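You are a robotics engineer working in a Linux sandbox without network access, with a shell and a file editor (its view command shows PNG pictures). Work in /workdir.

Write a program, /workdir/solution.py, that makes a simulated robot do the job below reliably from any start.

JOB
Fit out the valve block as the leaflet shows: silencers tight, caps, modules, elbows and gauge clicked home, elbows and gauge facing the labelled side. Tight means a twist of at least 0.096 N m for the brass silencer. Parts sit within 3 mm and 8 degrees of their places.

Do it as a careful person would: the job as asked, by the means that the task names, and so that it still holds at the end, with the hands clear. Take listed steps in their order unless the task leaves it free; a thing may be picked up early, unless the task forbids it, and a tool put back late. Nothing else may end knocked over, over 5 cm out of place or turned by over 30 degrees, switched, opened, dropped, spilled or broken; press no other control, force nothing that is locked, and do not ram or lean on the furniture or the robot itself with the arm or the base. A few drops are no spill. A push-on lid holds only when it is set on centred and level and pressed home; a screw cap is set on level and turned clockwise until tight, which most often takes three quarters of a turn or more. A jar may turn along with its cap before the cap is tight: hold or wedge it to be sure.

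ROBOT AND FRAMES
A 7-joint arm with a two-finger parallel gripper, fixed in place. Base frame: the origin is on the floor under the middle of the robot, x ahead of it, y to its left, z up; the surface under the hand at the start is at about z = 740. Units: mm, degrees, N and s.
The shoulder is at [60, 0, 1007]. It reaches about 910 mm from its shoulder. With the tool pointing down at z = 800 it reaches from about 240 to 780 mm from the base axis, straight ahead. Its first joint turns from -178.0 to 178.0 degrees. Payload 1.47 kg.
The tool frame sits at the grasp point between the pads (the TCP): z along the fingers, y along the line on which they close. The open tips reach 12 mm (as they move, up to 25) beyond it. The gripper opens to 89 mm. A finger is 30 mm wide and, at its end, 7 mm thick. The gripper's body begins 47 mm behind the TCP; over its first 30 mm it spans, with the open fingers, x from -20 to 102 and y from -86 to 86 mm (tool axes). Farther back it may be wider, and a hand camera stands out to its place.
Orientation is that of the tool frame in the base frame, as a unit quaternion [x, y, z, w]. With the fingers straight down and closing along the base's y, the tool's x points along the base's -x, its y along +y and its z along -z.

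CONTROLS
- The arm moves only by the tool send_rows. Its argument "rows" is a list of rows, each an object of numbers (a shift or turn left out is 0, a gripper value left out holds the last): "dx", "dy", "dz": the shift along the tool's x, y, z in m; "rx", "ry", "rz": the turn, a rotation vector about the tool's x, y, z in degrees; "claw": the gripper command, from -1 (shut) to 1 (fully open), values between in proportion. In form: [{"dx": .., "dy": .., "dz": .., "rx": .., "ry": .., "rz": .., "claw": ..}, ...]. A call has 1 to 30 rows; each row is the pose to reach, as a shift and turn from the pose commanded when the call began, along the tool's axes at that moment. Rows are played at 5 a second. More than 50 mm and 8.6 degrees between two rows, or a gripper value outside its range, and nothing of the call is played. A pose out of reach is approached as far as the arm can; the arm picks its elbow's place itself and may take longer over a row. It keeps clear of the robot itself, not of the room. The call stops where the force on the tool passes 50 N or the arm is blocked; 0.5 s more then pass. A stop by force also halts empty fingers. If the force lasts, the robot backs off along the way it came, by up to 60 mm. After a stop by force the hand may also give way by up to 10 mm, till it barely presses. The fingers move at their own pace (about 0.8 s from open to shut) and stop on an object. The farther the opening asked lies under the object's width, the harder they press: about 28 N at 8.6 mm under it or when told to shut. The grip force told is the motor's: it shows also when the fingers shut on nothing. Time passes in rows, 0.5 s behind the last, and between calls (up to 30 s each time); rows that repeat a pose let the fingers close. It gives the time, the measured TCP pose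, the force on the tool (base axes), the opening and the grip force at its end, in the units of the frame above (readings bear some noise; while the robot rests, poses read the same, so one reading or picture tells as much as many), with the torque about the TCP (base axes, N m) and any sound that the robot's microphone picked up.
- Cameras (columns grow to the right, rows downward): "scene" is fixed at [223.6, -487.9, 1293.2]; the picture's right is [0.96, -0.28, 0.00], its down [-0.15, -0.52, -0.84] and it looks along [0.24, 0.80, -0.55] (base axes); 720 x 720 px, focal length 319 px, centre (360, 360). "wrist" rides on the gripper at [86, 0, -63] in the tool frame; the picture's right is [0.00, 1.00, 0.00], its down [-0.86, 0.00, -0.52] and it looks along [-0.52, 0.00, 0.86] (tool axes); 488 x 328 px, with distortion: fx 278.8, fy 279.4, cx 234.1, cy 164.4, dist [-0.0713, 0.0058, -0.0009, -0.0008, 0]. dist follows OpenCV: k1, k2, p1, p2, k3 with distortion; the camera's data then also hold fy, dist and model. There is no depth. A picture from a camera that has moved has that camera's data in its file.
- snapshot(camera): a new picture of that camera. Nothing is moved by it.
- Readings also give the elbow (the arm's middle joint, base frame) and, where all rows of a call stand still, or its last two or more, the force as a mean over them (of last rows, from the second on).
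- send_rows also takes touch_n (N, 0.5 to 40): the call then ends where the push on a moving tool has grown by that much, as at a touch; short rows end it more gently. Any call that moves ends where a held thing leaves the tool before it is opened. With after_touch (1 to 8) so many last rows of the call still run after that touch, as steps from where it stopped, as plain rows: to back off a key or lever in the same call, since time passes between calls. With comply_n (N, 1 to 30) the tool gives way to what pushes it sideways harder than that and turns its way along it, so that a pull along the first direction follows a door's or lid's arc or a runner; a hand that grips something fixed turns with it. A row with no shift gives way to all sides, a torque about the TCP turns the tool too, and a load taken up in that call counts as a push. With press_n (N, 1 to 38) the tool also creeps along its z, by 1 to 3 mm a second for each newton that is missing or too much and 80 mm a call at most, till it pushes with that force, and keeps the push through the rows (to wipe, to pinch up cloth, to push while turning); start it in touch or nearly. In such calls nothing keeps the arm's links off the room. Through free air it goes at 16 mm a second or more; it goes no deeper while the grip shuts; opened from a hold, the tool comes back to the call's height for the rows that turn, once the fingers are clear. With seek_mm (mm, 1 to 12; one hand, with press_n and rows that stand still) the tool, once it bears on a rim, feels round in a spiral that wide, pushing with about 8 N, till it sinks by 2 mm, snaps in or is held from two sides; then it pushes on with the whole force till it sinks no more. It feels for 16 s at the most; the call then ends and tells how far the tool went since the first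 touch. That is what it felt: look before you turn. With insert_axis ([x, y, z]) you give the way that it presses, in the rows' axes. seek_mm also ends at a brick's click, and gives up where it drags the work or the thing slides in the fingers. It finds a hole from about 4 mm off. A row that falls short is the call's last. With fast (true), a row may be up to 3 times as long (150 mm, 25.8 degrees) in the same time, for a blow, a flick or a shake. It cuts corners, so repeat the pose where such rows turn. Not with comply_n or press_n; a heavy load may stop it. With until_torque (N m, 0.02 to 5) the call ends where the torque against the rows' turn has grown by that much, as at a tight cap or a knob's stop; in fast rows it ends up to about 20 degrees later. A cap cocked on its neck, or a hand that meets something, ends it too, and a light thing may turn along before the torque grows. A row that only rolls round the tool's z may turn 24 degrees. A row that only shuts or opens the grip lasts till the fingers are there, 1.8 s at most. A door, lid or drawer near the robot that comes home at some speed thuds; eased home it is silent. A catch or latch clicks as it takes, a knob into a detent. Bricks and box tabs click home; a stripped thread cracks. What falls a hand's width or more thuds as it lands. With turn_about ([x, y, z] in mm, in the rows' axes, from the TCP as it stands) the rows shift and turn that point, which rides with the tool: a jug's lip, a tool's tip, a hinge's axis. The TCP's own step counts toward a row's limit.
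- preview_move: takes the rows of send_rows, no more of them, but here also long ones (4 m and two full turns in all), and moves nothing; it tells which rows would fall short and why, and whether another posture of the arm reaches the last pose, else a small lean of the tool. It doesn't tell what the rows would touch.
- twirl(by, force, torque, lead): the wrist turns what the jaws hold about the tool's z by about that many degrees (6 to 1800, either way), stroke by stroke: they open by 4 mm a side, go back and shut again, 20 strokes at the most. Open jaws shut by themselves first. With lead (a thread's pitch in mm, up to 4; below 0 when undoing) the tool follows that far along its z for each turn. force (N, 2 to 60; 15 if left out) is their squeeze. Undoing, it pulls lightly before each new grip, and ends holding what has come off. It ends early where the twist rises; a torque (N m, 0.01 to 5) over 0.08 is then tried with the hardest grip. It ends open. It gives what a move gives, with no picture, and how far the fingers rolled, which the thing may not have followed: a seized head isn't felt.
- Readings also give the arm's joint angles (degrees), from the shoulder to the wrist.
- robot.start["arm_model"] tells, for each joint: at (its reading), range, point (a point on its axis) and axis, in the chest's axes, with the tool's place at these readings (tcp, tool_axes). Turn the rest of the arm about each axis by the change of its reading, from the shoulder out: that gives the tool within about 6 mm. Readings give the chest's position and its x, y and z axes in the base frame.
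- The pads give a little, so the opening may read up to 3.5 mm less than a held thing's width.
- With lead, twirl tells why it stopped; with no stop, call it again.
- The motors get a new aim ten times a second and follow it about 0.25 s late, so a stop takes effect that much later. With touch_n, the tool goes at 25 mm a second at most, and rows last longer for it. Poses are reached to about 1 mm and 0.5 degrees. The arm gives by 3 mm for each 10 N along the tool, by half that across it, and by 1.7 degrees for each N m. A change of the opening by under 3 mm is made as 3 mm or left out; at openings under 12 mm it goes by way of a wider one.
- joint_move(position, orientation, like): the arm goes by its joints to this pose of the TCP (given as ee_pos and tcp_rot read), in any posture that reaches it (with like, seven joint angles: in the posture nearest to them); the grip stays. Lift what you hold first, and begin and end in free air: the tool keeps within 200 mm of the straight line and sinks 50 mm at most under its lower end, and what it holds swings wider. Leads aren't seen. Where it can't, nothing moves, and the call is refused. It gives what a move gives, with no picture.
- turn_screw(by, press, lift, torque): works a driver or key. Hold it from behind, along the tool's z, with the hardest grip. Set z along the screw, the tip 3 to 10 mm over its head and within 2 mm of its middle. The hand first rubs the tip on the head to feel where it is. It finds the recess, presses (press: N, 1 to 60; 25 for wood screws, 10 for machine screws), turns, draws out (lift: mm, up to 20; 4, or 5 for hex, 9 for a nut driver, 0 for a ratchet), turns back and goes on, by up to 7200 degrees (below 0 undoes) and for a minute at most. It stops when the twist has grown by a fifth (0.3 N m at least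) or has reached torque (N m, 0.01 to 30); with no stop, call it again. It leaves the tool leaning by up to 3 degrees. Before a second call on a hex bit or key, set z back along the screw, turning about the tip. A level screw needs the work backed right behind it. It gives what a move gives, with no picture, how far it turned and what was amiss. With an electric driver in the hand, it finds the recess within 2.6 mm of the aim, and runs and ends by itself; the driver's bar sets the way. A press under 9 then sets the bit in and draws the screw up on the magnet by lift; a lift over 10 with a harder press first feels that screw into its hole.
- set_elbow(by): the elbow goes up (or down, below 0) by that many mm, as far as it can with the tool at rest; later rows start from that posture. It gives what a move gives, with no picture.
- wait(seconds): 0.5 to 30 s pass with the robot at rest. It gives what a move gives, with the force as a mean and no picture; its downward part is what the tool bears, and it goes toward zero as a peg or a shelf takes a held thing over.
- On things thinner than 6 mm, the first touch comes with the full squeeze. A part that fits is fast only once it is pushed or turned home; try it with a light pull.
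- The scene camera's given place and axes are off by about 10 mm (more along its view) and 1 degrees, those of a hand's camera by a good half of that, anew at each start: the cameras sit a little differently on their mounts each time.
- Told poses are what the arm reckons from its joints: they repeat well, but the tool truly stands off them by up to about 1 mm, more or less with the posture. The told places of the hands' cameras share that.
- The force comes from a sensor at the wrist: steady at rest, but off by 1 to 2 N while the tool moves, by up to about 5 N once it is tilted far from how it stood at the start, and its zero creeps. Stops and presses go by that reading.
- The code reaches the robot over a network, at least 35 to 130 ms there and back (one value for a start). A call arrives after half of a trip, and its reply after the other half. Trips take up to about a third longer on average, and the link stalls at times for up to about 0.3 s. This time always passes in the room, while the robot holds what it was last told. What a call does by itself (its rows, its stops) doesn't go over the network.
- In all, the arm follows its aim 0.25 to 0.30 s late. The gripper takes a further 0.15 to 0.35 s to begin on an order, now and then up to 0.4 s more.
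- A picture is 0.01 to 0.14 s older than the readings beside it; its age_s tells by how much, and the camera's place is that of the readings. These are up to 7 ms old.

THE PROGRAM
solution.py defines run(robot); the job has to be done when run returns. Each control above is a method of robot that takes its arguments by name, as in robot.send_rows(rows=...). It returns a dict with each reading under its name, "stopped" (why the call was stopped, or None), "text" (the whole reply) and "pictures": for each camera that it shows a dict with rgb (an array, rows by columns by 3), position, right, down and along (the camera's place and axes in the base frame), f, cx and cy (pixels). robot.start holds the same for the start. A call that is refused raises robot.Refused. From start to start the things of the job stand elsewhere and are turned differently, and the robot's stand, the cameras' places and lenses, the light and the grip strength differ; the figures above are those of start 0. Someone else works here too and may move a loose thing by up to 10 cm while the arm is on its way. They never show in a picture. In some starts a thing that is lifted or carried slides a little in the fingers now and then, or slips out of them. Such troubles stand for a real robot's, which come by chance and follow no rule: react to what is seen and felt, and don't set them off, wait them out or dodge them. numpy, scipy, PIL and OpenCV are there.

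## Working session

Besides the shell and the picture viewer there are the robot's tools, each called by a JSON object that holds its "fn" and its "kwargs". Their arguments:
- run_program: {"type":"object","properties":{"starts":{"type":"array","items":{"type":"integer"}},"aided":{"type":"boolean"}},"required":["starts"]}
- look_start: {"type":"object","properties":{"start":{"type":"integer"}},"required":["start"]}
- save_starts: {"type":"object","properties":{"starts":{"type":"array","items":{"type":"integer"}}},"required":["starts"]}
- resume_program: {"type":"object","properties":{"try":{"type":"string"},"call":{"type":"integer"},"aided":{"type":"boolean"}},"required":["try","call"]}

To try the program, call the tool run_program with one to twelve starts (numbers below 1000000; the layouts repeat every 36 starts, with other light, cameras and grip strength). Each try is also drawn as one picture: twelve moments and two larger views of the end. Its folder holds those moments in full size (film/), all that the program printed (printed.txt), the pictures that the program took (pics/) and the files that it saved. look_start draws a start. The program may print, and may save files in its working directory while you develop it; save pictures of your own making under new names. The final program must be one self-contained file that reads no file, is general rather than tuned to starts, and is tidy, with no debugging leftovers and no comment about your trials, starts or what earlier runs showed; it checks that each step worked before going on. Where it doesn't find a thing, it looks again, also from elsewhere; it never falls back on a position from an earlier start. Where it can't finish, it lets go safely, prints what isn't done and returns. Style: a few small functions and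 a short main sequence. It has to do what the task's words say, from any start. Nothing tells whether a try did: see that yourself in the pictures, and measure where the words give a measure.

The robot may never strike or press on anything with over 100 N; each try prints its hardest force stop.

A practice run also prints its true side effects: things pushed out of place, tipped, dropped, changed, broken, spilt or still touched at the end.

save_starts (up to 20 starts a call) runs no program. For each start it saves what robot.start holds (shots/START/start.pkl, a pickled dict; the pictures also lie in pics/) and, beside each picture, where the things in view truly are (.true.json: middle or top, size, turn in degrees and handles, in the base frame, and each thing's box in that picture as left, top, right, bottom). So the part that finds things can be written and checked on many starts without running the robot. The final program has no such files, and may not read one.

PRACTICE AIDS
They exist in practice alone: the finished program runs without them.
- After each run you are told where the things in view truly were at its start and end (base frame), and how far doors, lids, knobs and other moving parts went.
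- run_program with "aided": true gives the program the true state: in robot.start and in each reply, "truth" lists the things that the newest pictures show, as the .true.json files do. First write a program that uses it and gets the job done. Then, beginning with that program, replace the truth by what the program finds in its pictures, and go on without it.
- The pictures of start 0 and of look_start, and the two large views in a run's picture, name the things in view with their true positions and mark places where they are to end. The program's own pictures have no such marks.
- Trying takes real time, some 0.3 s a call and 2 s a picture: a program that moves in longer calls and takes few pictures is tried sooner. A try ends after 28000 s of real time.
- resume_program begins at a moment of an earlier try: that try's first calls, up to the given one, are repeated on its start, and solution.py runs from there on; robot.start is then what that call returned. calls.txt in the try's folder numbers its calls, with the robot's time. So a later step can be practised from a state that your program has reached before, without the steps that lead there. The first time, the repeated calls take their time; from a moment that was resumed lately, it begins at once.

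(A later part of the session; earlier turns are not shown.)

View /workdir/tmp/m.png

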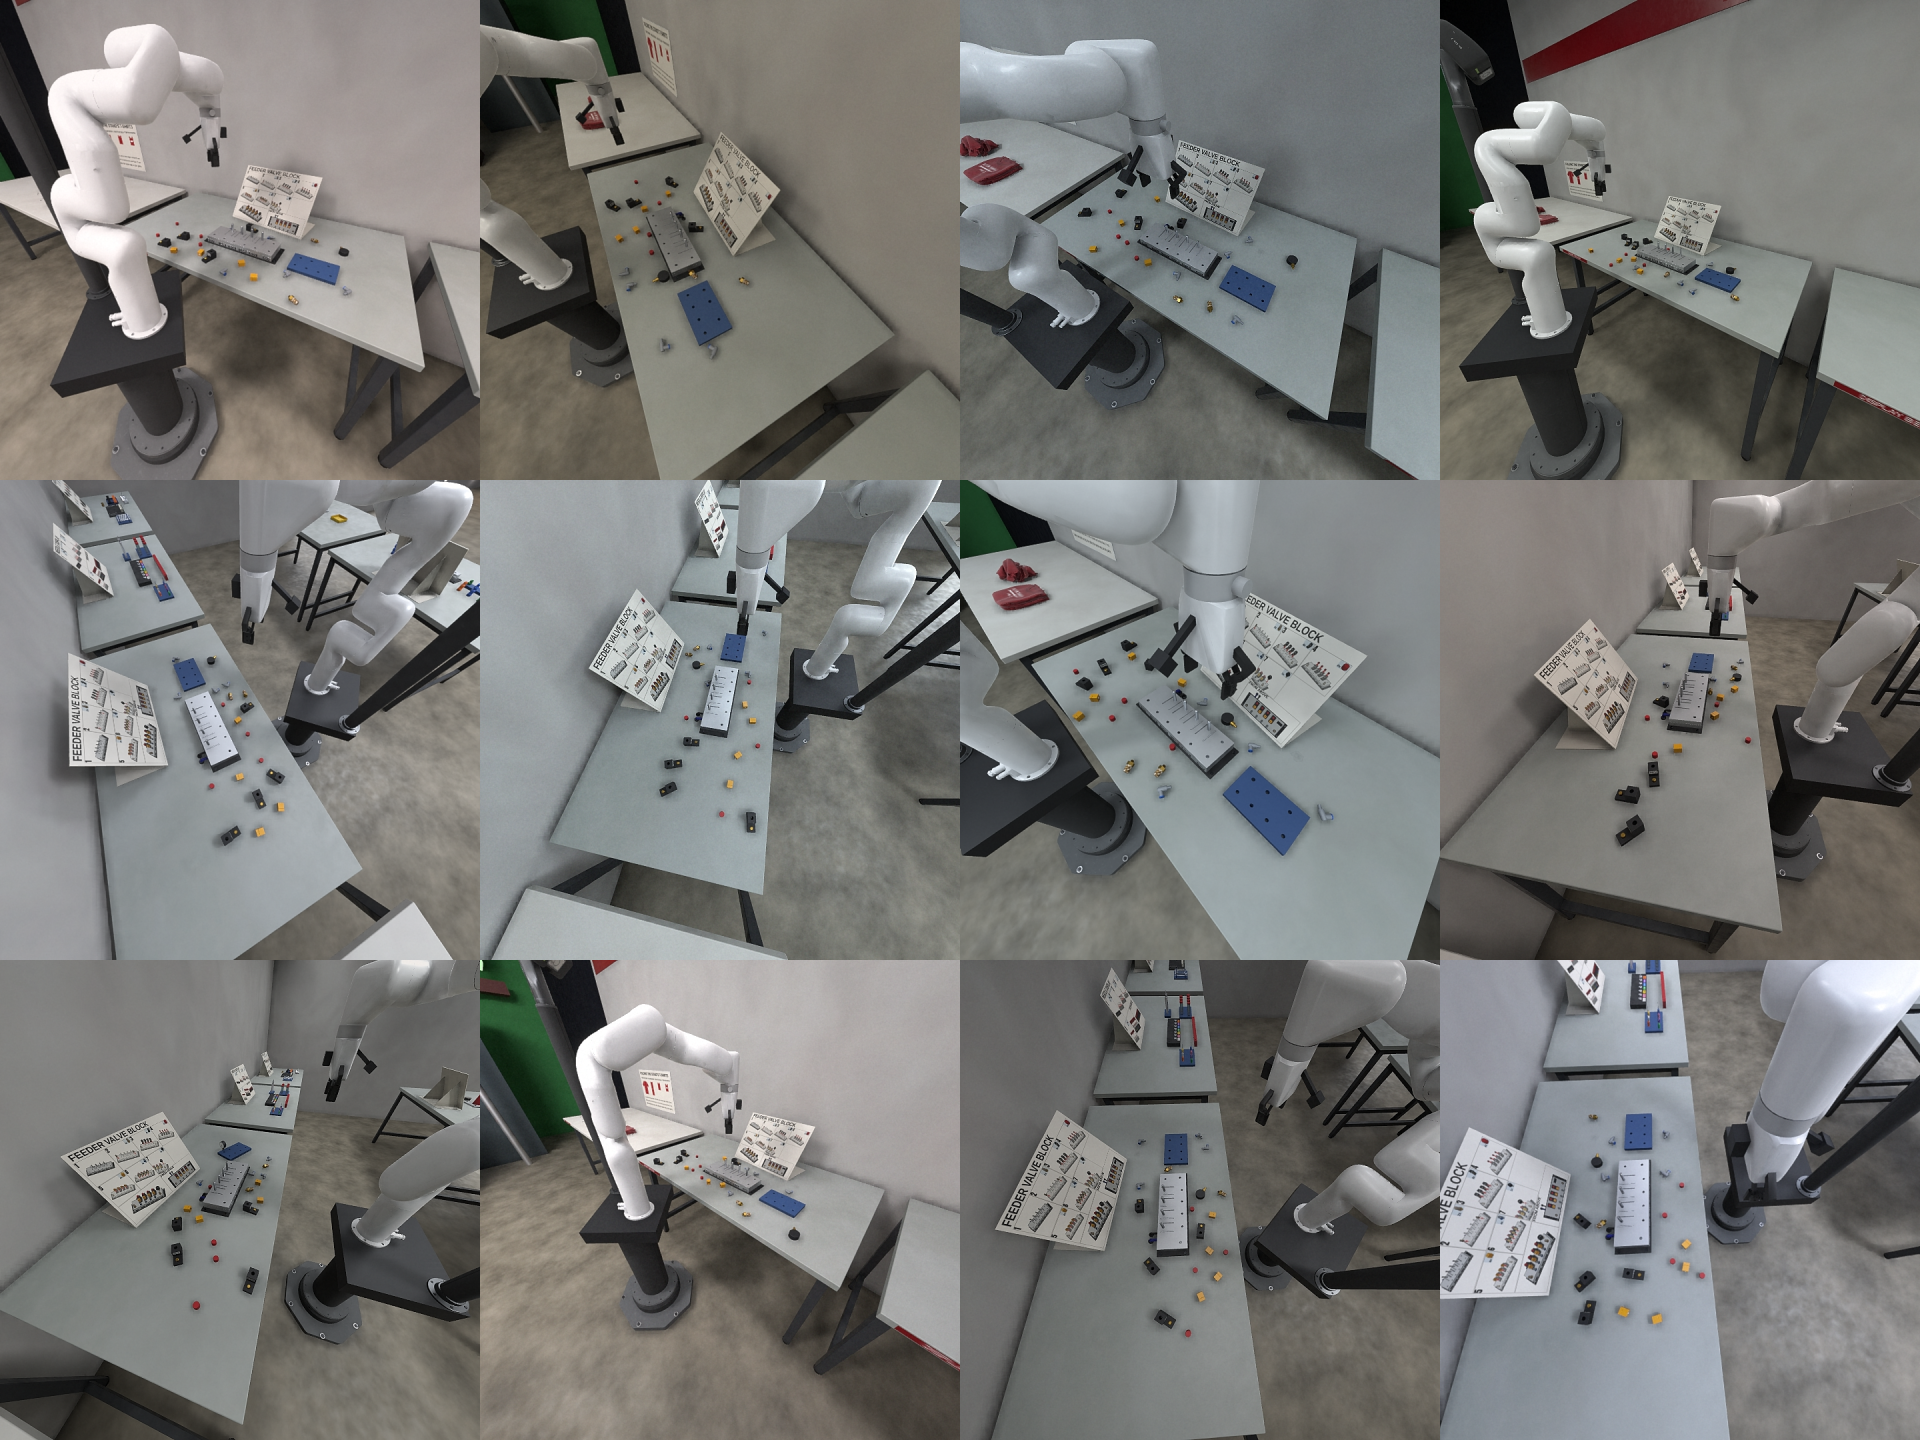

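View /workdir/tmp/w.png

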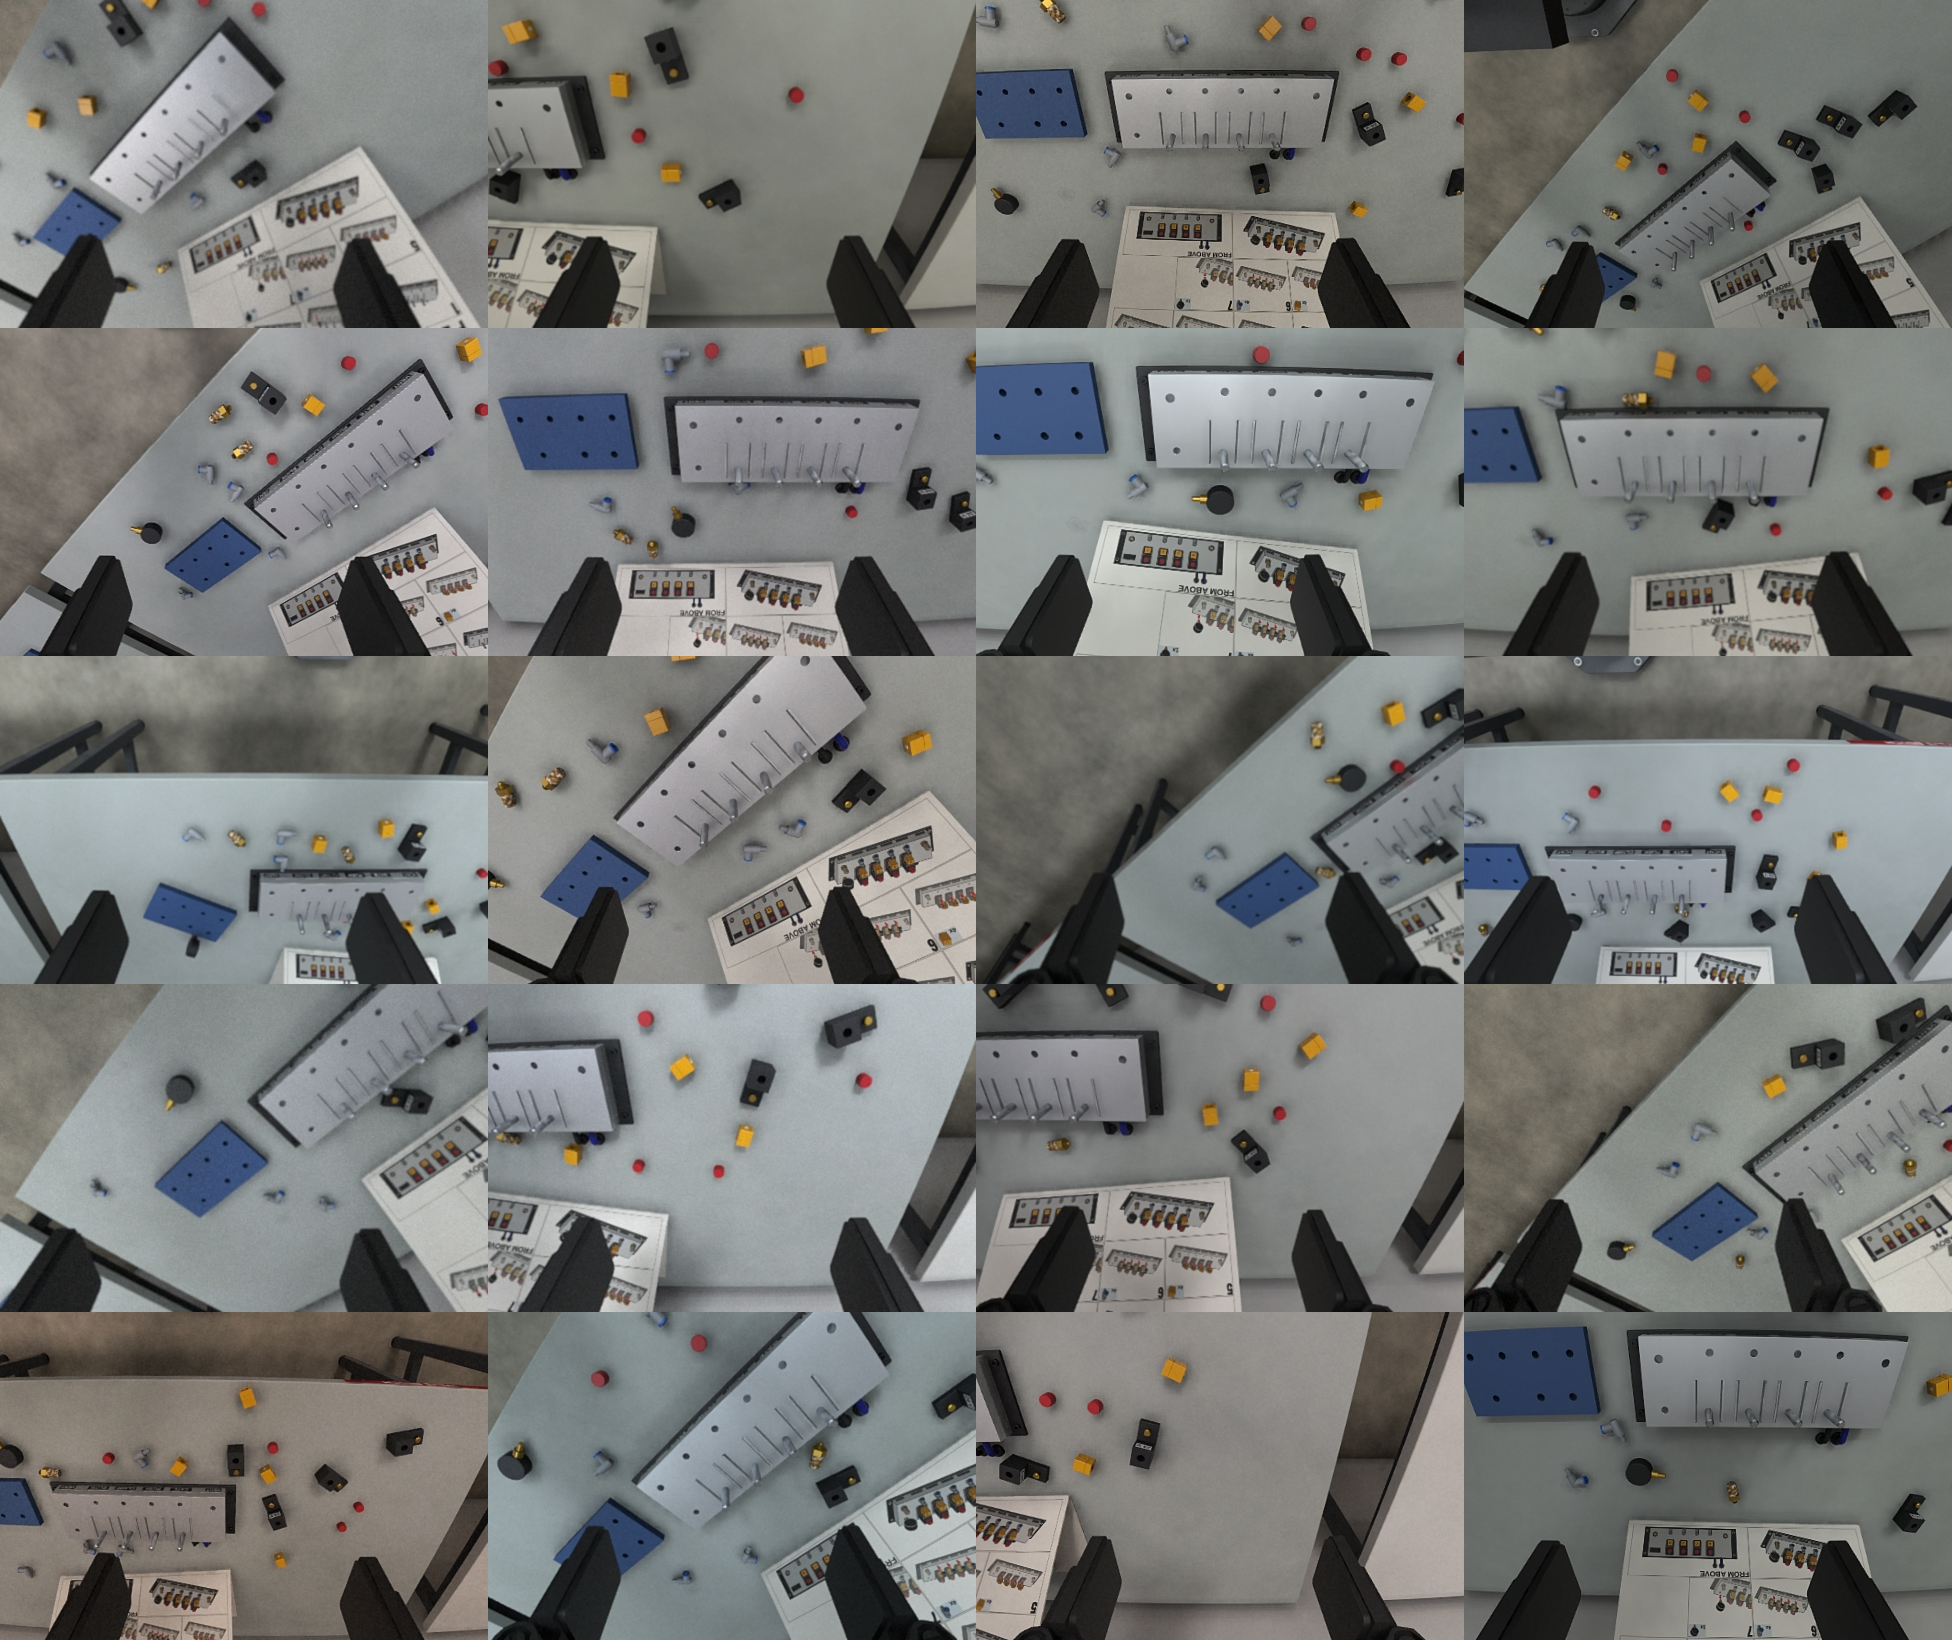

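```bash
cd /workdir; python3 -c "
import json
for s in range(20):
  for c in ('scene','wrist'):
    t=json.load(open(f'shots/{s}/pics/000_{c}.true.json'))
    for x in t['things']:
        if x['name'] not in ('valve coil','coil cap','indicator module','air elbow','brass silencer'): print(s,c,x)
for s in range(20):
    t=json.load(open(f'shots/{s}/pics/000_scene.true.json'))
    print(s,[(x['name'].split()[-1],x['tilt'],x['foot_top_z'][1]) for x in t['things']])
t=json.load(open(f'shots/2/pics/000_scene.true.json'))
for x in t['things']: print(x)
"
```

```text
9 scene {'name': 'pressure gauge', 'centre': [700.0, -151.0, 750.0], 'size': [40.0, 20.0, 61.0], 'yaw': -20.0, 'tilt': 90, 'foot_top_z': [740.0, 760.0], 'box': [462, 400, 480, 421]}
9 scene {'name': 'leaflet', 'centre': [735.0, 463.0, 873.0], 'size': [420.0, 193.0, 265.0], 'yaw': -51.0, 'tilt': 0, 'foot_top_z': [740.0, 1005.0], 'box': [382, 229, 503, 332]}
9 wrist {'name': 'pressure gauge', 'centre': [700.0, -151.0, 750.0], 'size': [40.0, 20.0, 61.0], 'yaw': -20.0, 'tilt': 90, 'foot_top_z': [740.0, 760.0], 'box': [-21, 211, 18, 236]}
9 wrist {'name': 'leaflet', 'centre': [735.0, 463.0, 873.0], 'size': [420.0, 193.0, 265.0], 'yaw': -51.0, 'tilt': 0, 'foot_top_z': [740.0, 1005.0], 'box': [219, 134, 496, 347]}
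0 [('coil', 0, 774.0), ('coil', 0, 774.0), ('coil', 0, 774.0), ('coil', 0, 774.0), ('silencer', 93, 759.0), ('silencer', 93, 759.0), ('cap', 0, 754.0), ('cap', 0, 754.0), ('cap', 0, 754.0), ('module', 90, 760.0), ('module', 90, 760.0), ('module', 90, 760.0), ('module', 90, 760.0), ('elbow', 90, 754.0), ('elbow', 90, 754.0), ('elbow', 90, 754.0)]
1 [('coil', 0, 774.0), ('coil', 0, 774.0), ('coil', 0, 774.0), ('coil', 0, 774.0), ('silencer', 93, 759.0), ('silencer', 110, 769.0), ('cap', 0, 754.0), ('cap', 0, 754.0), ('cap', 0, 754.0), ('cap', 0, 754.0), ('module', 90, 760.0), ('module', 90, 760.0), ('module', 90, 760.0), ('module', 90, 760.0), ('elbow', 90, 754.0), ('elbow', 90, 754.0)]
2 [('coil', 0, 774.0), ('coil', 0, 774.0), ('coil', 0, 774.0), ('coil', 0, 774.0), ('silencer', 93, 759.0), ('silencer', 93, 759.0), ('cap', 0, 754.0), ('cap', 0, 754.0), ('cap', 0, 754.0), ('cap', 0, 754.0), ('module', 90, 760.0), ('module', 90, 760.0), ('module', 90, 760.0), ('module', 90, 760.0), ('elbow', 90, 754.0), ('elbow', 90, 754.0)]
3 [('coil', 0, 774.0), ('coil', 0, 774.0), ('coil', 0, 774.0), ('coil', 0, 774.0), ('silencer', 93, 759.0), ('silencer', 93, 759.0), ('cap', 0, 754.0), ('cap', 0, 754.0), ('cap', 0, 754.0), ('cap', 0, 754.0), ('module', 90, 760.0), ('module', 90, 760.0), ('module', 90, 760.0), ('module', 90, 760.0), ('elbow', 90, 754.0), ('elbow', 90, 754.0)]
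4 [('coil', 0, 774.0), ('coil', 0, 774.0), ('coil', 0, 774.0), ('coil', 0, 774.0), ('silencer', 93, 759.0), ('silencer', 93, 759.0), ('cap', 0, 754.0), ('cap', 0, 754.0), ('cap', 0, 754.0), ('cap', 0, 754.0), ('module', 90, 760.0), ('module', 90, 760.0), ('module', 90, 760.0), ('module', 90, 760.0), ('elbow', 90, 754.0), ('elbow', 90, 754.0)]
5 [('coil', 0, 774.0), ('coil', 0, 774.0), ('coil', 0, 774.0), ('coil', 0, 774.0), ('silencer', 93, 759.0), ('silencer', 93, 759.0), ('cap', 0, 754.0), ('cap', 0, 754.0), ('cap', 0, 754.0), ('cap', 0, 754.0), ('module', 90, 760.0), ('module', 90, 760.0), ('module', 90, 760.0), ('module', 90, 760.0), ('elbow', 90, 754.0), ('elbow', 90, 754.0)]
6 [('coil', 0, 774.0), ('coil', 0, 774.0), ('coil', 0, 774.0), ('coil', 0, 774.0), ('silencer', 93, 759.0), ('silencer', 93, 759.0), ('cap', 0, 754.0), ('cap', 0, 754.0), ('cap', 0, 754.0), ('cap', 0, 754.0), ('module', 90, 760.0), ('module', 90, 760.0), ('module', 90, 760.0), ('module', 90, 760.0), ('elbow', 90, 754.0), ('elbow', 90, 754.0)]
7 [('coil', 0, 774.0), ('coil', 0, 774.0), ('coil', 0, 774.0), ('coil', 0, 774.0), ('silencer', 93, 759.0), ('silencer', 93, 759.0), ('cap', 0, 754.0), ('cap', 0, 754.0), ('cap', 0, 754.0), ('cap', 0, 754.0), ('module', 90, 760.0), ('module', 90, 760.0), ('module', 90, 760.0), ('module', 90, 760.0), ('elbow', 90, 754.0), ('elbow', 90, 754.0)]
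8 [('coil', 0, 774.0), ('coil', 0, 774.0), ('coil', 0, 774.0), ('coil', 0, 774.0), ('silencer', 93, 759.0), ('silencer', 93, 759.0), ('cap', 0, 754.0), ('cap', 0, 754.0), ('cap', 0, 754.0), ('cap', 0, 754.0), ('module', 90, 760.0), ('module', 90, 760.0), ('module', 90, 760.0), ('module', 90, 760.0), ('elbow', 90, 754.0), ('elbow', 90, 754.0)]
9 [('coil', 0, 774.0), ('coil', 0, 774.0), ('coil', 0, 774.0), ('coil', 0, 774.0), ('silencer', 93, 759.0), ('silencer', 93, 759.0), ('module', 90, 760.0), ('module', 90, 760.0), ('module', 90, 760.0), ('module', 90, 760.0), ('elbow', 90, 754.0), ('elbow', 90, 754.0), ('elbow', 90, 754.0), ('elbow', 90, 754.0), ('gauge', 90, 760.0), ('leaflet', 0, 1005.0)]
10 [('coil', 0, 774.0), ('coil', 0, 774.0), ('coil', 0, 774.0), ('coil', 0, 774.0), ('silencer', 93, 759.0), ('silencer', 93, 764.0), ('cap', 0, 754.0), ('cap', 0, 754.0), ('cap', 0, 754.0), ('cap', 0, 754.0), ('module', 90, 760.0), ('module', 90, 760.0), ('module', 90, 760.0), ('module', 90, 760.0), ('elbow', 90, 754.0), ('elbow', 90, 754.0)]
11 [('coil', 0, 774.0), ('coil', 0, 774.0), ('coil', 0, 774.0), ('coil', 0, 774.0), ('silencer', 93, 759.0), ('silencer', 93, 759.0), ('cap', 0, 754.0), ('cap', 0, 754.0), ('cap', 0, 754.0), ('cap', 0, 754.0), ('module', 90, 760.0), ('module', 90, 760.0), ('module', 90, 760.0), ('module', 90, 760.0), ('elbow', 90, 754.0), ('elbow', 90, 754.0)]
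12 [('coil', 0, 774.0), ('coil', 0, 774.0), ('coil', 0, 774.0), ('coil', 0, 774.0), ('silencer', 93, 759.0), ('silencer', 93, 759.0), ('cap', 0, 754.0), ('cap', 0, 754.0), ('cap', 0, 754.0), ('cap', 0, 754.0), ('module', 90, 760.0), ('module', 90, 760.0), ('module', 90, 760.0), ('module', 90, 760.0), ('elbow', 90, 754.0), ('elbow', 90, 754.0)]
13 [('coil', 0, 774.0), ('coil', 0, 774.0), ('coil', 0, 774.0), ('coil', 0, 774.0), ('silencer', 93, 759.0), ('silencer', 93, 759.0), ('cap', 0, 754.0), ('cap', 0, 754.0), ('cap', 0, 754.0), ('cap', 0, 754.0), ('module', 90, 760.0), ('module', 90, 760.0), ('module', 90, 760.0), ('module', 90, 760.0), ('elbow', 90, 754.0), ('elbow', 96, 758.0)]
14 [('coil', 0, 774.0), ('coil', 0, 774.0), ('coil', 0, 774.0), ('coil', 0, 774.0), ('silencer', 93, 759.0), ('silencer', 93, 759.0), ('cap', 0, 754.0), ('cap', 0, 754.0), ('cap', 0, 754.0), ('cap', 0, 754.0), ('module', 90, 760.0), ('module', 90, 760.0), ('module', 90, 760.0), ('module', 90, 760.0), ('elbow', 90, 754.0), ('elbow', 90, 754.0)]
15 [('coil', 0, 774.0), ('coil', 0, 774.0), ('coil', 0, 774.0), ('coil', 0, 774.0), ('silencer', 93, 759.0), ('silencer', 93, 759.0), ('cap', 0, 754.0), ('cap', 0, 754.0), ('cap', 0, 754.0), ('cap', 0, 754.0), ('module', 90, 760.0), ('module', 90, 760.0), ('module', 90, 760.0), ('module', 90, 760.0), ('elbow', 90, 754.0), ('elbow', 90, 754.0)]
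16 [('coil', 0, 774.0), ('coil', 0, 774.0), ('coil', 0, 774.0), ('coil', 0, 774.0), ('silencer', 93, 764.0), ('silencer', 93, 759.0), ('cap', 0, 754.0), ('cap', 0, 754.0), ('cap', 0, 754.0), ('cap', 0, 754.0), ('module', 90, 760.0), ('module', 90, 760.0), ('module', 90, 760.0), ('module', 90, 760.0), ('elbow', 90, 754.0), ('elbow', 90, 754.0)]
17 [('coil', 0, 774.0), ('coil', 0, 774.0), ('coil', 0, 774.0), ('coil', 0, 774.0), ('silencer', 93, 759.0), ('silencer', 93, 759.0), ('cap', 0, 754.0), ('cap', 0, 754.0), ('cap', 0, 754.0), ('cap', 0, 754.0), ('module', 90, 760.0), ('module', 90, 760.0), ('module', 90, 760.0), ('module', 90, 760.0), ('elbow', 90, 754.0), ('elbow', 90, 754.0)]
18 [('coil', 0, 774.0), ('coil', 0, 774.0), ('coil', 0, 774.0), ('coil', 0, 774.0), ('silencer', 93, 759.0), ('silencer', 93, 759.0), ('cap', 0, 754.0), ('cap', 0, 754.0), ('cap', 0, 754.0), ('cap', 0, 754.0), ('module', 90, 760.0), ('module', 90, 760.0), ('module', 90, 760.0), ('module', 90, 760.0), ('elbow', 90, 754.0), ('elbow', 90, 754.0)]
19 [('coil', 0, 774.0), ('coil', 0, 774.0), ('coil', 0, 774.0), ('coil', 0, 774.0), ('silencer', 93, 759.0), ('silencer', 93, 759.0), ('cap', 0, 754.0), ('cap', 0, 754.0), ('cap', 0, 754.0), ('cap', 0, 754.0), ('module', 90, 760.0), ('module', 90, 760.0), ('module', 90, 760.0), ('module', 90, 760.0), ('elbow', 90, 754.0), ('elbow', 90, 754.0)]
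{'name': 'valve coil', 'centre': [462.0, 92.0, 757.0], 'size': [28.0, 60.0, 34.0], 'yaw': -61.0, 'tilt': 0, 'foot_top_z': [740.0, 774.0], 'box': [261, 324, 275, 345]}
{'name': 'valve coil', 'centre': [576.0, -77.0, 757.0], 'size': [28.0, 60.0, 34.0], 'yaw': 104.0, 'tilt': 0, 'foot_top_z': [740.0, 774.0], 'box': [325, 326, 341, 343]}
{'name': 'valve coil', 'centre': [588.0, 322.0, 757.0], 'size': [28.0, 60.0, 34.0], 'yaw': 101.0, 'tilt': 0, 'foot_top_z': [740.0, 774.0], 'box': [232, 283, 251, 298]}
{'name': 'valve coil', 'centre': [380.0, 365.0, 757.0], 'size': [28.0, 60.0, 34.0], 'yaw': -146.0, 'tilt': 0, 'foot_top_z': [740.0, 774.0], 'box': [176, 311, 198, 325]}
{'name': 'brass silencer', 'centre': [257.0, -277.0, 749.0], 'size': [21.0, 18.0, 38.0], 'yaw': -178.0, 'tilt': 93, 'foot_top_z': [739.0, 759.0], 'box': [319, 443, 335, 455]}
{'name': 'brass silencer', 'centre': [291.0, -387.0, 749.0], 'size': [21.0, 18.0, 38.0], 'yaw': 126.0, 'tilt': 93, 'foot_top_z': [739.0, 759.0], 'box': [371, 451, 379, 469]}
{'name': 'coil cap', 'centre': [455.0, 272.0, 747.0], 'size': [18.0, 18.0, 14.0], 'yaw': 59.0, 'tilt': 0, 'foot_top_z': [740.0, 754.0], 'box': [221, 314, 228, 321]}
{'name': 'coil cap', 'centre': [359.0, 119.0, 747.0], 'size': [18.0, 18.0, 14.0], 'yaw': -9.0, 'tilt': 0, 'foot_top_z': [740.0, 754.0], 'box': [234, 351, 241, 359]}
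{'name': 'coil cap', 'centre': [314.0, -29.0, 747.0], 'size': [18.0, 18.0, 14.0], 'yaw': 26.0, 'tilt': 0, 'foot_top_z': [740.0, 754.0], 'box': [261, 383, 269, 391]}
{'name': 'coil cap', 'centre': [354.0, 61.0, 747.0], 'size': [18.0, 18.0, 14.0], 'yaw': 26.0, 'tilt': 0, 'foot_top_z': [740.0, 754.0], 'box': [247, 360, 255, 368]}
{'name': 'indicator module', 'centre': [252.0, 156.0, 750.0], 'size': [20.0, 20.0, 26.0], 'yaw': -55.0, 'tilt': 90, 'foot_top_z': [740.0, 760.0], 'box': [193, 369, 207, 379]}
{'name': 'indicator module', 'centre': [426.0, 163.0, 750.0], 'size': [20.0, 20.0, 26.0], 'yaw': 64.0, 'tilt': 90, 'foot_top_z': [740.0, 760.0], 'box': [237, 329, 248, 340]}
{'name': 'indicator module', 'centre': [321.0, -85.0, 750.0], 'size': [20.0, 20.0, 26.0], 'yaw': 138.0, 'tilt': 90, 'foot_top_z': [740.0, 760.0], 'box': [276, 388, 288, 400]}
{'name': 'indicator module', 'centre': [646.0, 127.0, 750.0], 'size': [20.0, 20.0, 26.0], 'yaw': 66.0, 'tilt': 90, 'foot_top_z': [740.0, 760.0], 'box': [291, 294, 300, 304]}
{'name': 'air elbow', 'centre': [641.0, -386.0, 747.0], 'size': [14.0, 28.0, 36.0], 'yaw': 44.0, 'tilt': 90, 'foot_top_z': [740.0, 754.0], 'box': [427, 355, 440, 365]}
{'name': 'air elbow', 'centre': [331.0, -218.0, 747.0], 'size': [14.0, 28.0, 36.0], 'yaw': 111.0, 'tilt': 90, 'foot_top_z': [740.0, 754.0], 'box': [320, 407, 331, 421]}
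```

{"fn": "look_start", "kwargs": {"start": 2}}

```text
t: 0.0
ee_pos: [377.9, -169.9, 1116.6]
tcp_rot: [0.0, 1.0, 0.0, 0.0]
force: [0.0, 0.0, 0.0]
wrist_torque: [0.0, 0.0, 0.0]
grip_width: 88.9
grip_force: 0.1
joint angles: [-37.1, -22.1, 6.9, 114.0, 2.6, 88.0, 149.3]
elbow: [14.0, 43.0, 1298.1]
chest position: [0.1, -0.0, 1006.9]
chest axes: [[1.0, 0.0, 0.0], [0.0, 1.0, 0.0], [0.0, 0.0, 1.0]]
pictures: runs/003_start2/pics/000_scene.png, runs/003_start2/pics/000_wrist.png
```

```bash
cd /workdir; cat > lib0.py <<'EOF'
import numpy as np, cv2, pickle
from scipy.spatial.transform import Rotation as Rot
CAM_P=np.array([86.,0,-63]); CAM_R=np.array([[0,1,0],[-0.855,0,-0.5187],[-0.5187,0,0.855]]).T
def unit(v): v=np.asarray(v,float); return v/np.linalg.norm(v)
def camR(p): return np.array([p['right'],p['down'],p['along']],float).T
def K(p): return np.array([[p['f'],0,p['cx']],[0,p.get('fy',p['f']),p['cy']],[0,0,1.]])
def rays(p,uv):
    uv=np.asarray(uv,float).reshape(-1,1,2)
    n=cv2.undistortPoints(uv,K(p),np.array(p.get('dist',np.zeros(5)),float)).reshape(-1,2)
    return np.c_[n,np.ones(len(n))]@camR(p).T
def onz(p,uv,z):
    r=rays(p,uv); o=np.array(p['position'],float)
    return o+r*((z-o[2])/r[:,2])[:,None]
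def proj(p,X):
    X=(np.asarray(X,float).reshape(-1,3)-p['position'])@camR(p)
    return cv2.projectPoints(X,np.zeros(3),np.zeros(3),K(p),np.array(p.get('dist',np.zeros(5)),float))[0].reshape(-1,2)
def tool_for_cam(pos,target,right):
    a=unit(np.array(target,float)-pos); r=unit(np.array(right,float)-a*np.dot(a,right)); d=np.cross(a,r)
    R=np.array([r,d,a]).T@CAM_R.T
    R=Rot.from_matrix(R).as_matrix()
    return np.array(pos,float)-R@CAM_P,R
EOF
python3 -c "
from lib0 import *
d=pickle.load(open('shots/2/start.pkl','rb'));p=d['pictures']['wrist']
print(onz(p,[(150,207),(361,212)],745)); print(onz(p,[(138,82),(356,82),(142,148),(344,148)],775));print(onz(p,[(98,68),(110,137)],750))
"
cat > solution.py <<'EOF'
import sys; sys.path.insert(0,'/workdir')
import numpy as np, cv2, pickle
from scipy.spatial.transform import Rotation as Rot
CAM_P=np.array([86.,0,-63]); CAM_R=np.array([[0,1,0],[-0.855,0,-0.5187],[-0.5187,0,0.855]]).T
def unit(v): v=np.asarray(v,float); return v/np.linalg.norm(v)
def tool_for_cam(pos,target,right):
    a=unit(np.array(target,float)-pos); r=unit(np.array(right,float)-a*np.dot(a,right)); d=np.cross(a,r)
    R=np.array([r,d,a]).T@CAM_R.T
    R=Rot.from_matrix(R).as_matrix()
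    return np.array(pos,float)-R@CAM_P,R
def run(robot):
    log=[]
    def look(pos,target,right=(0,1,0)):
        p,R=tool_for_cam(np.array(pos,float),target,right)
        try:
            r=robot.joint_move(position=p.tolist(),orientation=Rot.from_matrix(R).as_quat().tolist())
        except robot.Refused as e:
            print('refused',pos,e); return
        print(r['text'])
        s=robot.snapshot(camera='wrist'); log.append(s)
        print(s['text'], s.keys())
    print(robot.start.get('truth'))
    for y in (-250,-150,-50):
        look((580,y,1020),(780,y,910))
    for y in (-50,-150,-250):
        look((540,y,940),(710,y,810))
    pickle.dump(log,open('log.pkl','wb'))
EOF
```

```text
[[ 655.43131473 -339.7901139   745.        ]
 [ 669.05579112   93.21974836  745.        ]]
[[ 396.80056158 -309.77733147  775.        ]
 [ 395.43771428    8.23414032  775.        ]
 [ 505.09059693 -321.63954455  775.        ]
 [ 504.30040355   11.97732097  775.        ]]
[[ 381.12758555 -376.74100047  750.        ]
 [ 496.92246982 -383.46775397  750.        ]]
```

{"fn": "run_program", "kwargs": {"starts": [2], "aided": true}}

```text
start 2: the program ran to its end; ended at 8 s after 12 calls; force stops 0; side effects: none; picture: runs/004_start2/film.png
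truly, at the start (base frame, mm): valve coil middle [462.0, 92.0, 757.0], turned -61.0 degrees; valve coil middle [576.0, -77.0, 757.0], turned 104.0 degrees; valve coil middle [588.0, 322.0, 757.0], turned 101.0 degrees; valve coil middle [380.0, 365.0, 757.0], turned -146.0 degrees; brass silencer middle [257.0, -277.0, 749.0], turned -178.0 degrees; brass silencer middle [291.0, -387.0, 749.0], turned 126.0 degrees; coil cap middle [455.0, 272.0, 747.0], turned 59.0 degrees; coil cap middle [359.0, 119.0, 747.0], turned -9.0 degrees; coil cap middle [314.0, -29.0, 747.0], turned 26.0 degrees; coil cap middle [354.0, 61.0, 747.0], turned 26.0 degrees; indicator module middle [252.0, 156.0, 750.0], turned -55.0 degrees; indicator module middle [426.0, 163.0, 750.0], turned 64.0 degrees; indicator module middle [321.0, -85.0, 750.0], turned 138.0 degrees; indicator module middle [646.0, 127.0, 750.0], turned 66.0 degrees; air elbow middle [641.0, -386.0, 747.0], turned 44.0 degrees; air elbow middle [331.0, -218.0, 747.0], turned 111.0 degrees
truly, at the end (base frame, mm): valve coil middle [462.0, 92.0, 757.0], turned -61.0 degrees; valve coil middle [576.0, -77.0, 757.0], turned 104.0 degrees; valve coil middle [588.0, 322.0, 757.0], turned 101.0 degrees; valve coil middle [380.0, 365.0, 757.0], turned -146.0 degrees; brass silencer middle [257.0, -277.0, 749.0], turned -178.0 degrees; brass silencer middle [291.0, -387.0, 749.0], turned 126.0 degrees; coil cap middle [455.0, 272.0, 747.0], turned 59.0 degrees; coil cap middle [359.0, 119.0, 747.0], turned -9.0 degrees; coil cap middle [314.0, -29.0, 747.0], turned 26.0 degrees; coil cap middle [354.0, 61.0, 747.0], turned 26.0 degrees; indicator module middle [252.0, 156.0, 750.0], turned -55.0 degrees; indicator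 module middle [426.0, 163.0, 750.0], turned 64.0 degrees; indicator module middle [321.0, -85.0, 750.0], turned 138.0 degrees; indicator module middle [646.0, 127.0, 750.0], turned 66.0 degrees; air elbow middle [641.0, -386.0, 747.0], turned 44.0 degrees; air elbow middle [331.0, -218.0, 747.0], turned 111.0 degrees
-0.001, 0.257]
force: [0.3, 0.4, 0.1]
wrist_torque: [-0.06, 0.03, -0.04]
grip_width: 88.9
grip_force: 0.0
joint angles: [-2.6, 22.3, -26.1, 93.3, 32.6, 42.8, 135.7]
elbow: [214.1, -30.0, 1260.0]
chest position: [0.1, -0.0, 1006.9]
chest axes: [[1.0, 0.0001, 0.0], [-0.0001, 1.0, 0.0], [0.0, 0.0, 1.0]]
taken dict_keys(['stopped', 'text', 'taken', 'truth', 'pictures'])
t: 3.0
ee_pos: [685.2, -150.6, 1008.6]
tcp_rot: [0.001, 0.966, -0.002, 0.258]
force: [-0.1, -0.3, 0.0]
wrist_torque: [0.03, -0.02, 0.03]
grip_width: 88.9
grip_force: 0.2
joint angles: [13.6, 15.6, -31.5, 103.8, 26.5, 36.1, 147.4]
elbow: [185.0, 2.1, 1277.2]
chest position: [0.1, -0.0, 1006.9]
chest axes: [[1.0, 0.0001, 0.0], [-0.0001, 1.0, 0.0], [0.0, 0.0, 1.0]]
taken dict_keys(['stopped', 'text', 'taken', 'truth', 'pictures'])
t: 4.5
ee_pos: [686.0, -49.6, 1008.2]
tcp_rot: [0.002, 0.966, 0.0, 0.26]
force: [0.4, 0.0, 0.2]
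wrist_torque: [0.0, 0.06, 0.0]
grip_width: 88.9
grip_force: 0.1
joint angles: [49.7, 19.1, -60.0, 107.9, 33.5, 35.4, 152.7]
elbow: [173.0, 63.0, 1275.0]
chest position: [0.1, -0.0, 1006.9]
chest axes: [[1.0, 0.0001, 0.0], [-0.0001, 1.0, 0.0], [0.0, 0.0, 1.0]]
taken dict_keys(['stopped', 'text', 'taken', 'truth', 'pictures'])
t: 5.6
ee_pos: [642.6, -49.8, 912.0]
tcp_rot: [0.0, 0.983, -0.002, 0.186]
force: [0.3, 0.1, 0.1]
wrist_torque: [-0.03, 0.05, 0.0]
grip_width: 88.9
grip_force: 0.1
joint angles: [47.7, 22.2, -56.0, 116.5, 36.2, 33.5, 149.7]
elbow: [184.9, 73.1, 1267.0]
chest position: [0.1, -0.0, 1006.9]
chest axes: [[1.0, 0.0, 0.0], [0.0, 1.0, 0.0], [0.0, 0.0, 1.0]]
taken dict_keys(['stopped', 'text', 'taken', 'truth', 'pictures'])
t: 6.7
ee_pos: [643.3, -149.4, 912.5]
tcp_rot: [-0.001, 0.983, 0.0, 0.185]
force: [0.2, 0.4, 0.2]
wrist_torque: [-0.03, 0.07, -0.01]
grip_width: 88.9
grip_force: 0.0
joint angles: [33.6, 26.2, -54.3, 110.8, 43.8, 39.3, 134.7]
elbow: [214.1, 51.0, 1256.1]
chest position: [0.1, -0.0, 1006.9]
chest axes: [[1.0, -0.0001, 0.0], [0.0001, 1.0, 0.0], [0.0, 0.0, 1.0]]
taken dict_keys(['stopped', 'text', 'taken', 'truth', 'pictures'])
t: 7.8
ee_pos: [643.3, -249.7, 912.5]
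tcp_rot: [-0.001, 0.983, 0.0, 0.185]
force: [0.2, -0.7, 0.1]
wrist_torque: [0.08, 0.03, 0.02]
grip_width: 88.9
grip_force: 0.0
joint angles: [17.7, 32.8, -51.5, 100.8, 49.3, 47.0, 123.7]
elbow: [250.0, 17.0, 1236.0]
chest position: [0.1, -0.0, 1006.9]
chest axes: [[1.0, -0.0001, 0.0], [0.0001, 1.0, 0.0], [0.0, 0.0, 1.0]]
taken dict_keys(['stopped', 'text', 'taken', 'truth', 'pictures'])
```

```bash
cd /workdir; ls -R runs/004_start2 | head -50; cat runs/004_start2/calls.txt; cat > view.py <<'EOF'
import sys,cv2,glob,numpy as np
# usage: view.py out scale cols rot files...
out=sys.argv[1]; sc=float(sys.argv[2]); cols=int(sys.argv[3]); rot=int(sys.argv[4])
ims=[cv2.imread(f) for f in sys.argv[5:]]
ims=[cv2.resize(i[::-1,::-1] if rot else i,None,fx=sc,fy=sc,interpolation=cv2.INTER_CUBIC if sc>=1 else cv2.INTER_AREA) for i in ims]
for i,f in zip(ims,sys.argv[5:]): cv2.putText(i,f.split('/')[-1][:-4],(3,14),0,0.5,(0,255,255),1)
while len(ims)%cols: ims.append(ims[0]*0)
cv2.imwrite(out,np.vstack([np.hstack(ims[i:i+cols]) for i in range(0,len(ims),cols)]))
EOF
python3 view.py tmp/a.png 2 2 1 $(ls runs/004_start2/pics/*wrist.png | tail -6)
```

```text
runs/004_start2:
calls.txt
film
film.png
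log.pkl
pics
printed.txt
solution.py

runs/004_start2/film:
00_0s.png
01_0s.png
02_0s.png
03_6s.png
04_6s.png
05_6s.png
06_6s.png
07_6s.png
08_6s.png
09_8s.png
10_8s.png
11_8s.png

runs/004_start2/pics:
000_scene.json
000_scene.png
000_wrist.json
000_wrist.png
002_wrist.json
002_wrist.png
004_wrist.json
004_wrist.png
006_wrist.json
006_wrist.png
009_wrist.json
009_wrist.png
011_wrist.json
011_wrist.png
013_wrist.json
013_wrist.png
1 1.8 s joint_move
2 1.9 s snapshot
3 3.0 s joint_move
4 3.0 s snapshot
5 4.5 s joint_move
6 4.5 s snapshot
7 5.6 s joint_move
8 5.6 s snapshot
9 6.7 s joint_move
10 6.7 s snapshot
11 7.8 s joint_move
12 7.9 s snapshot
```

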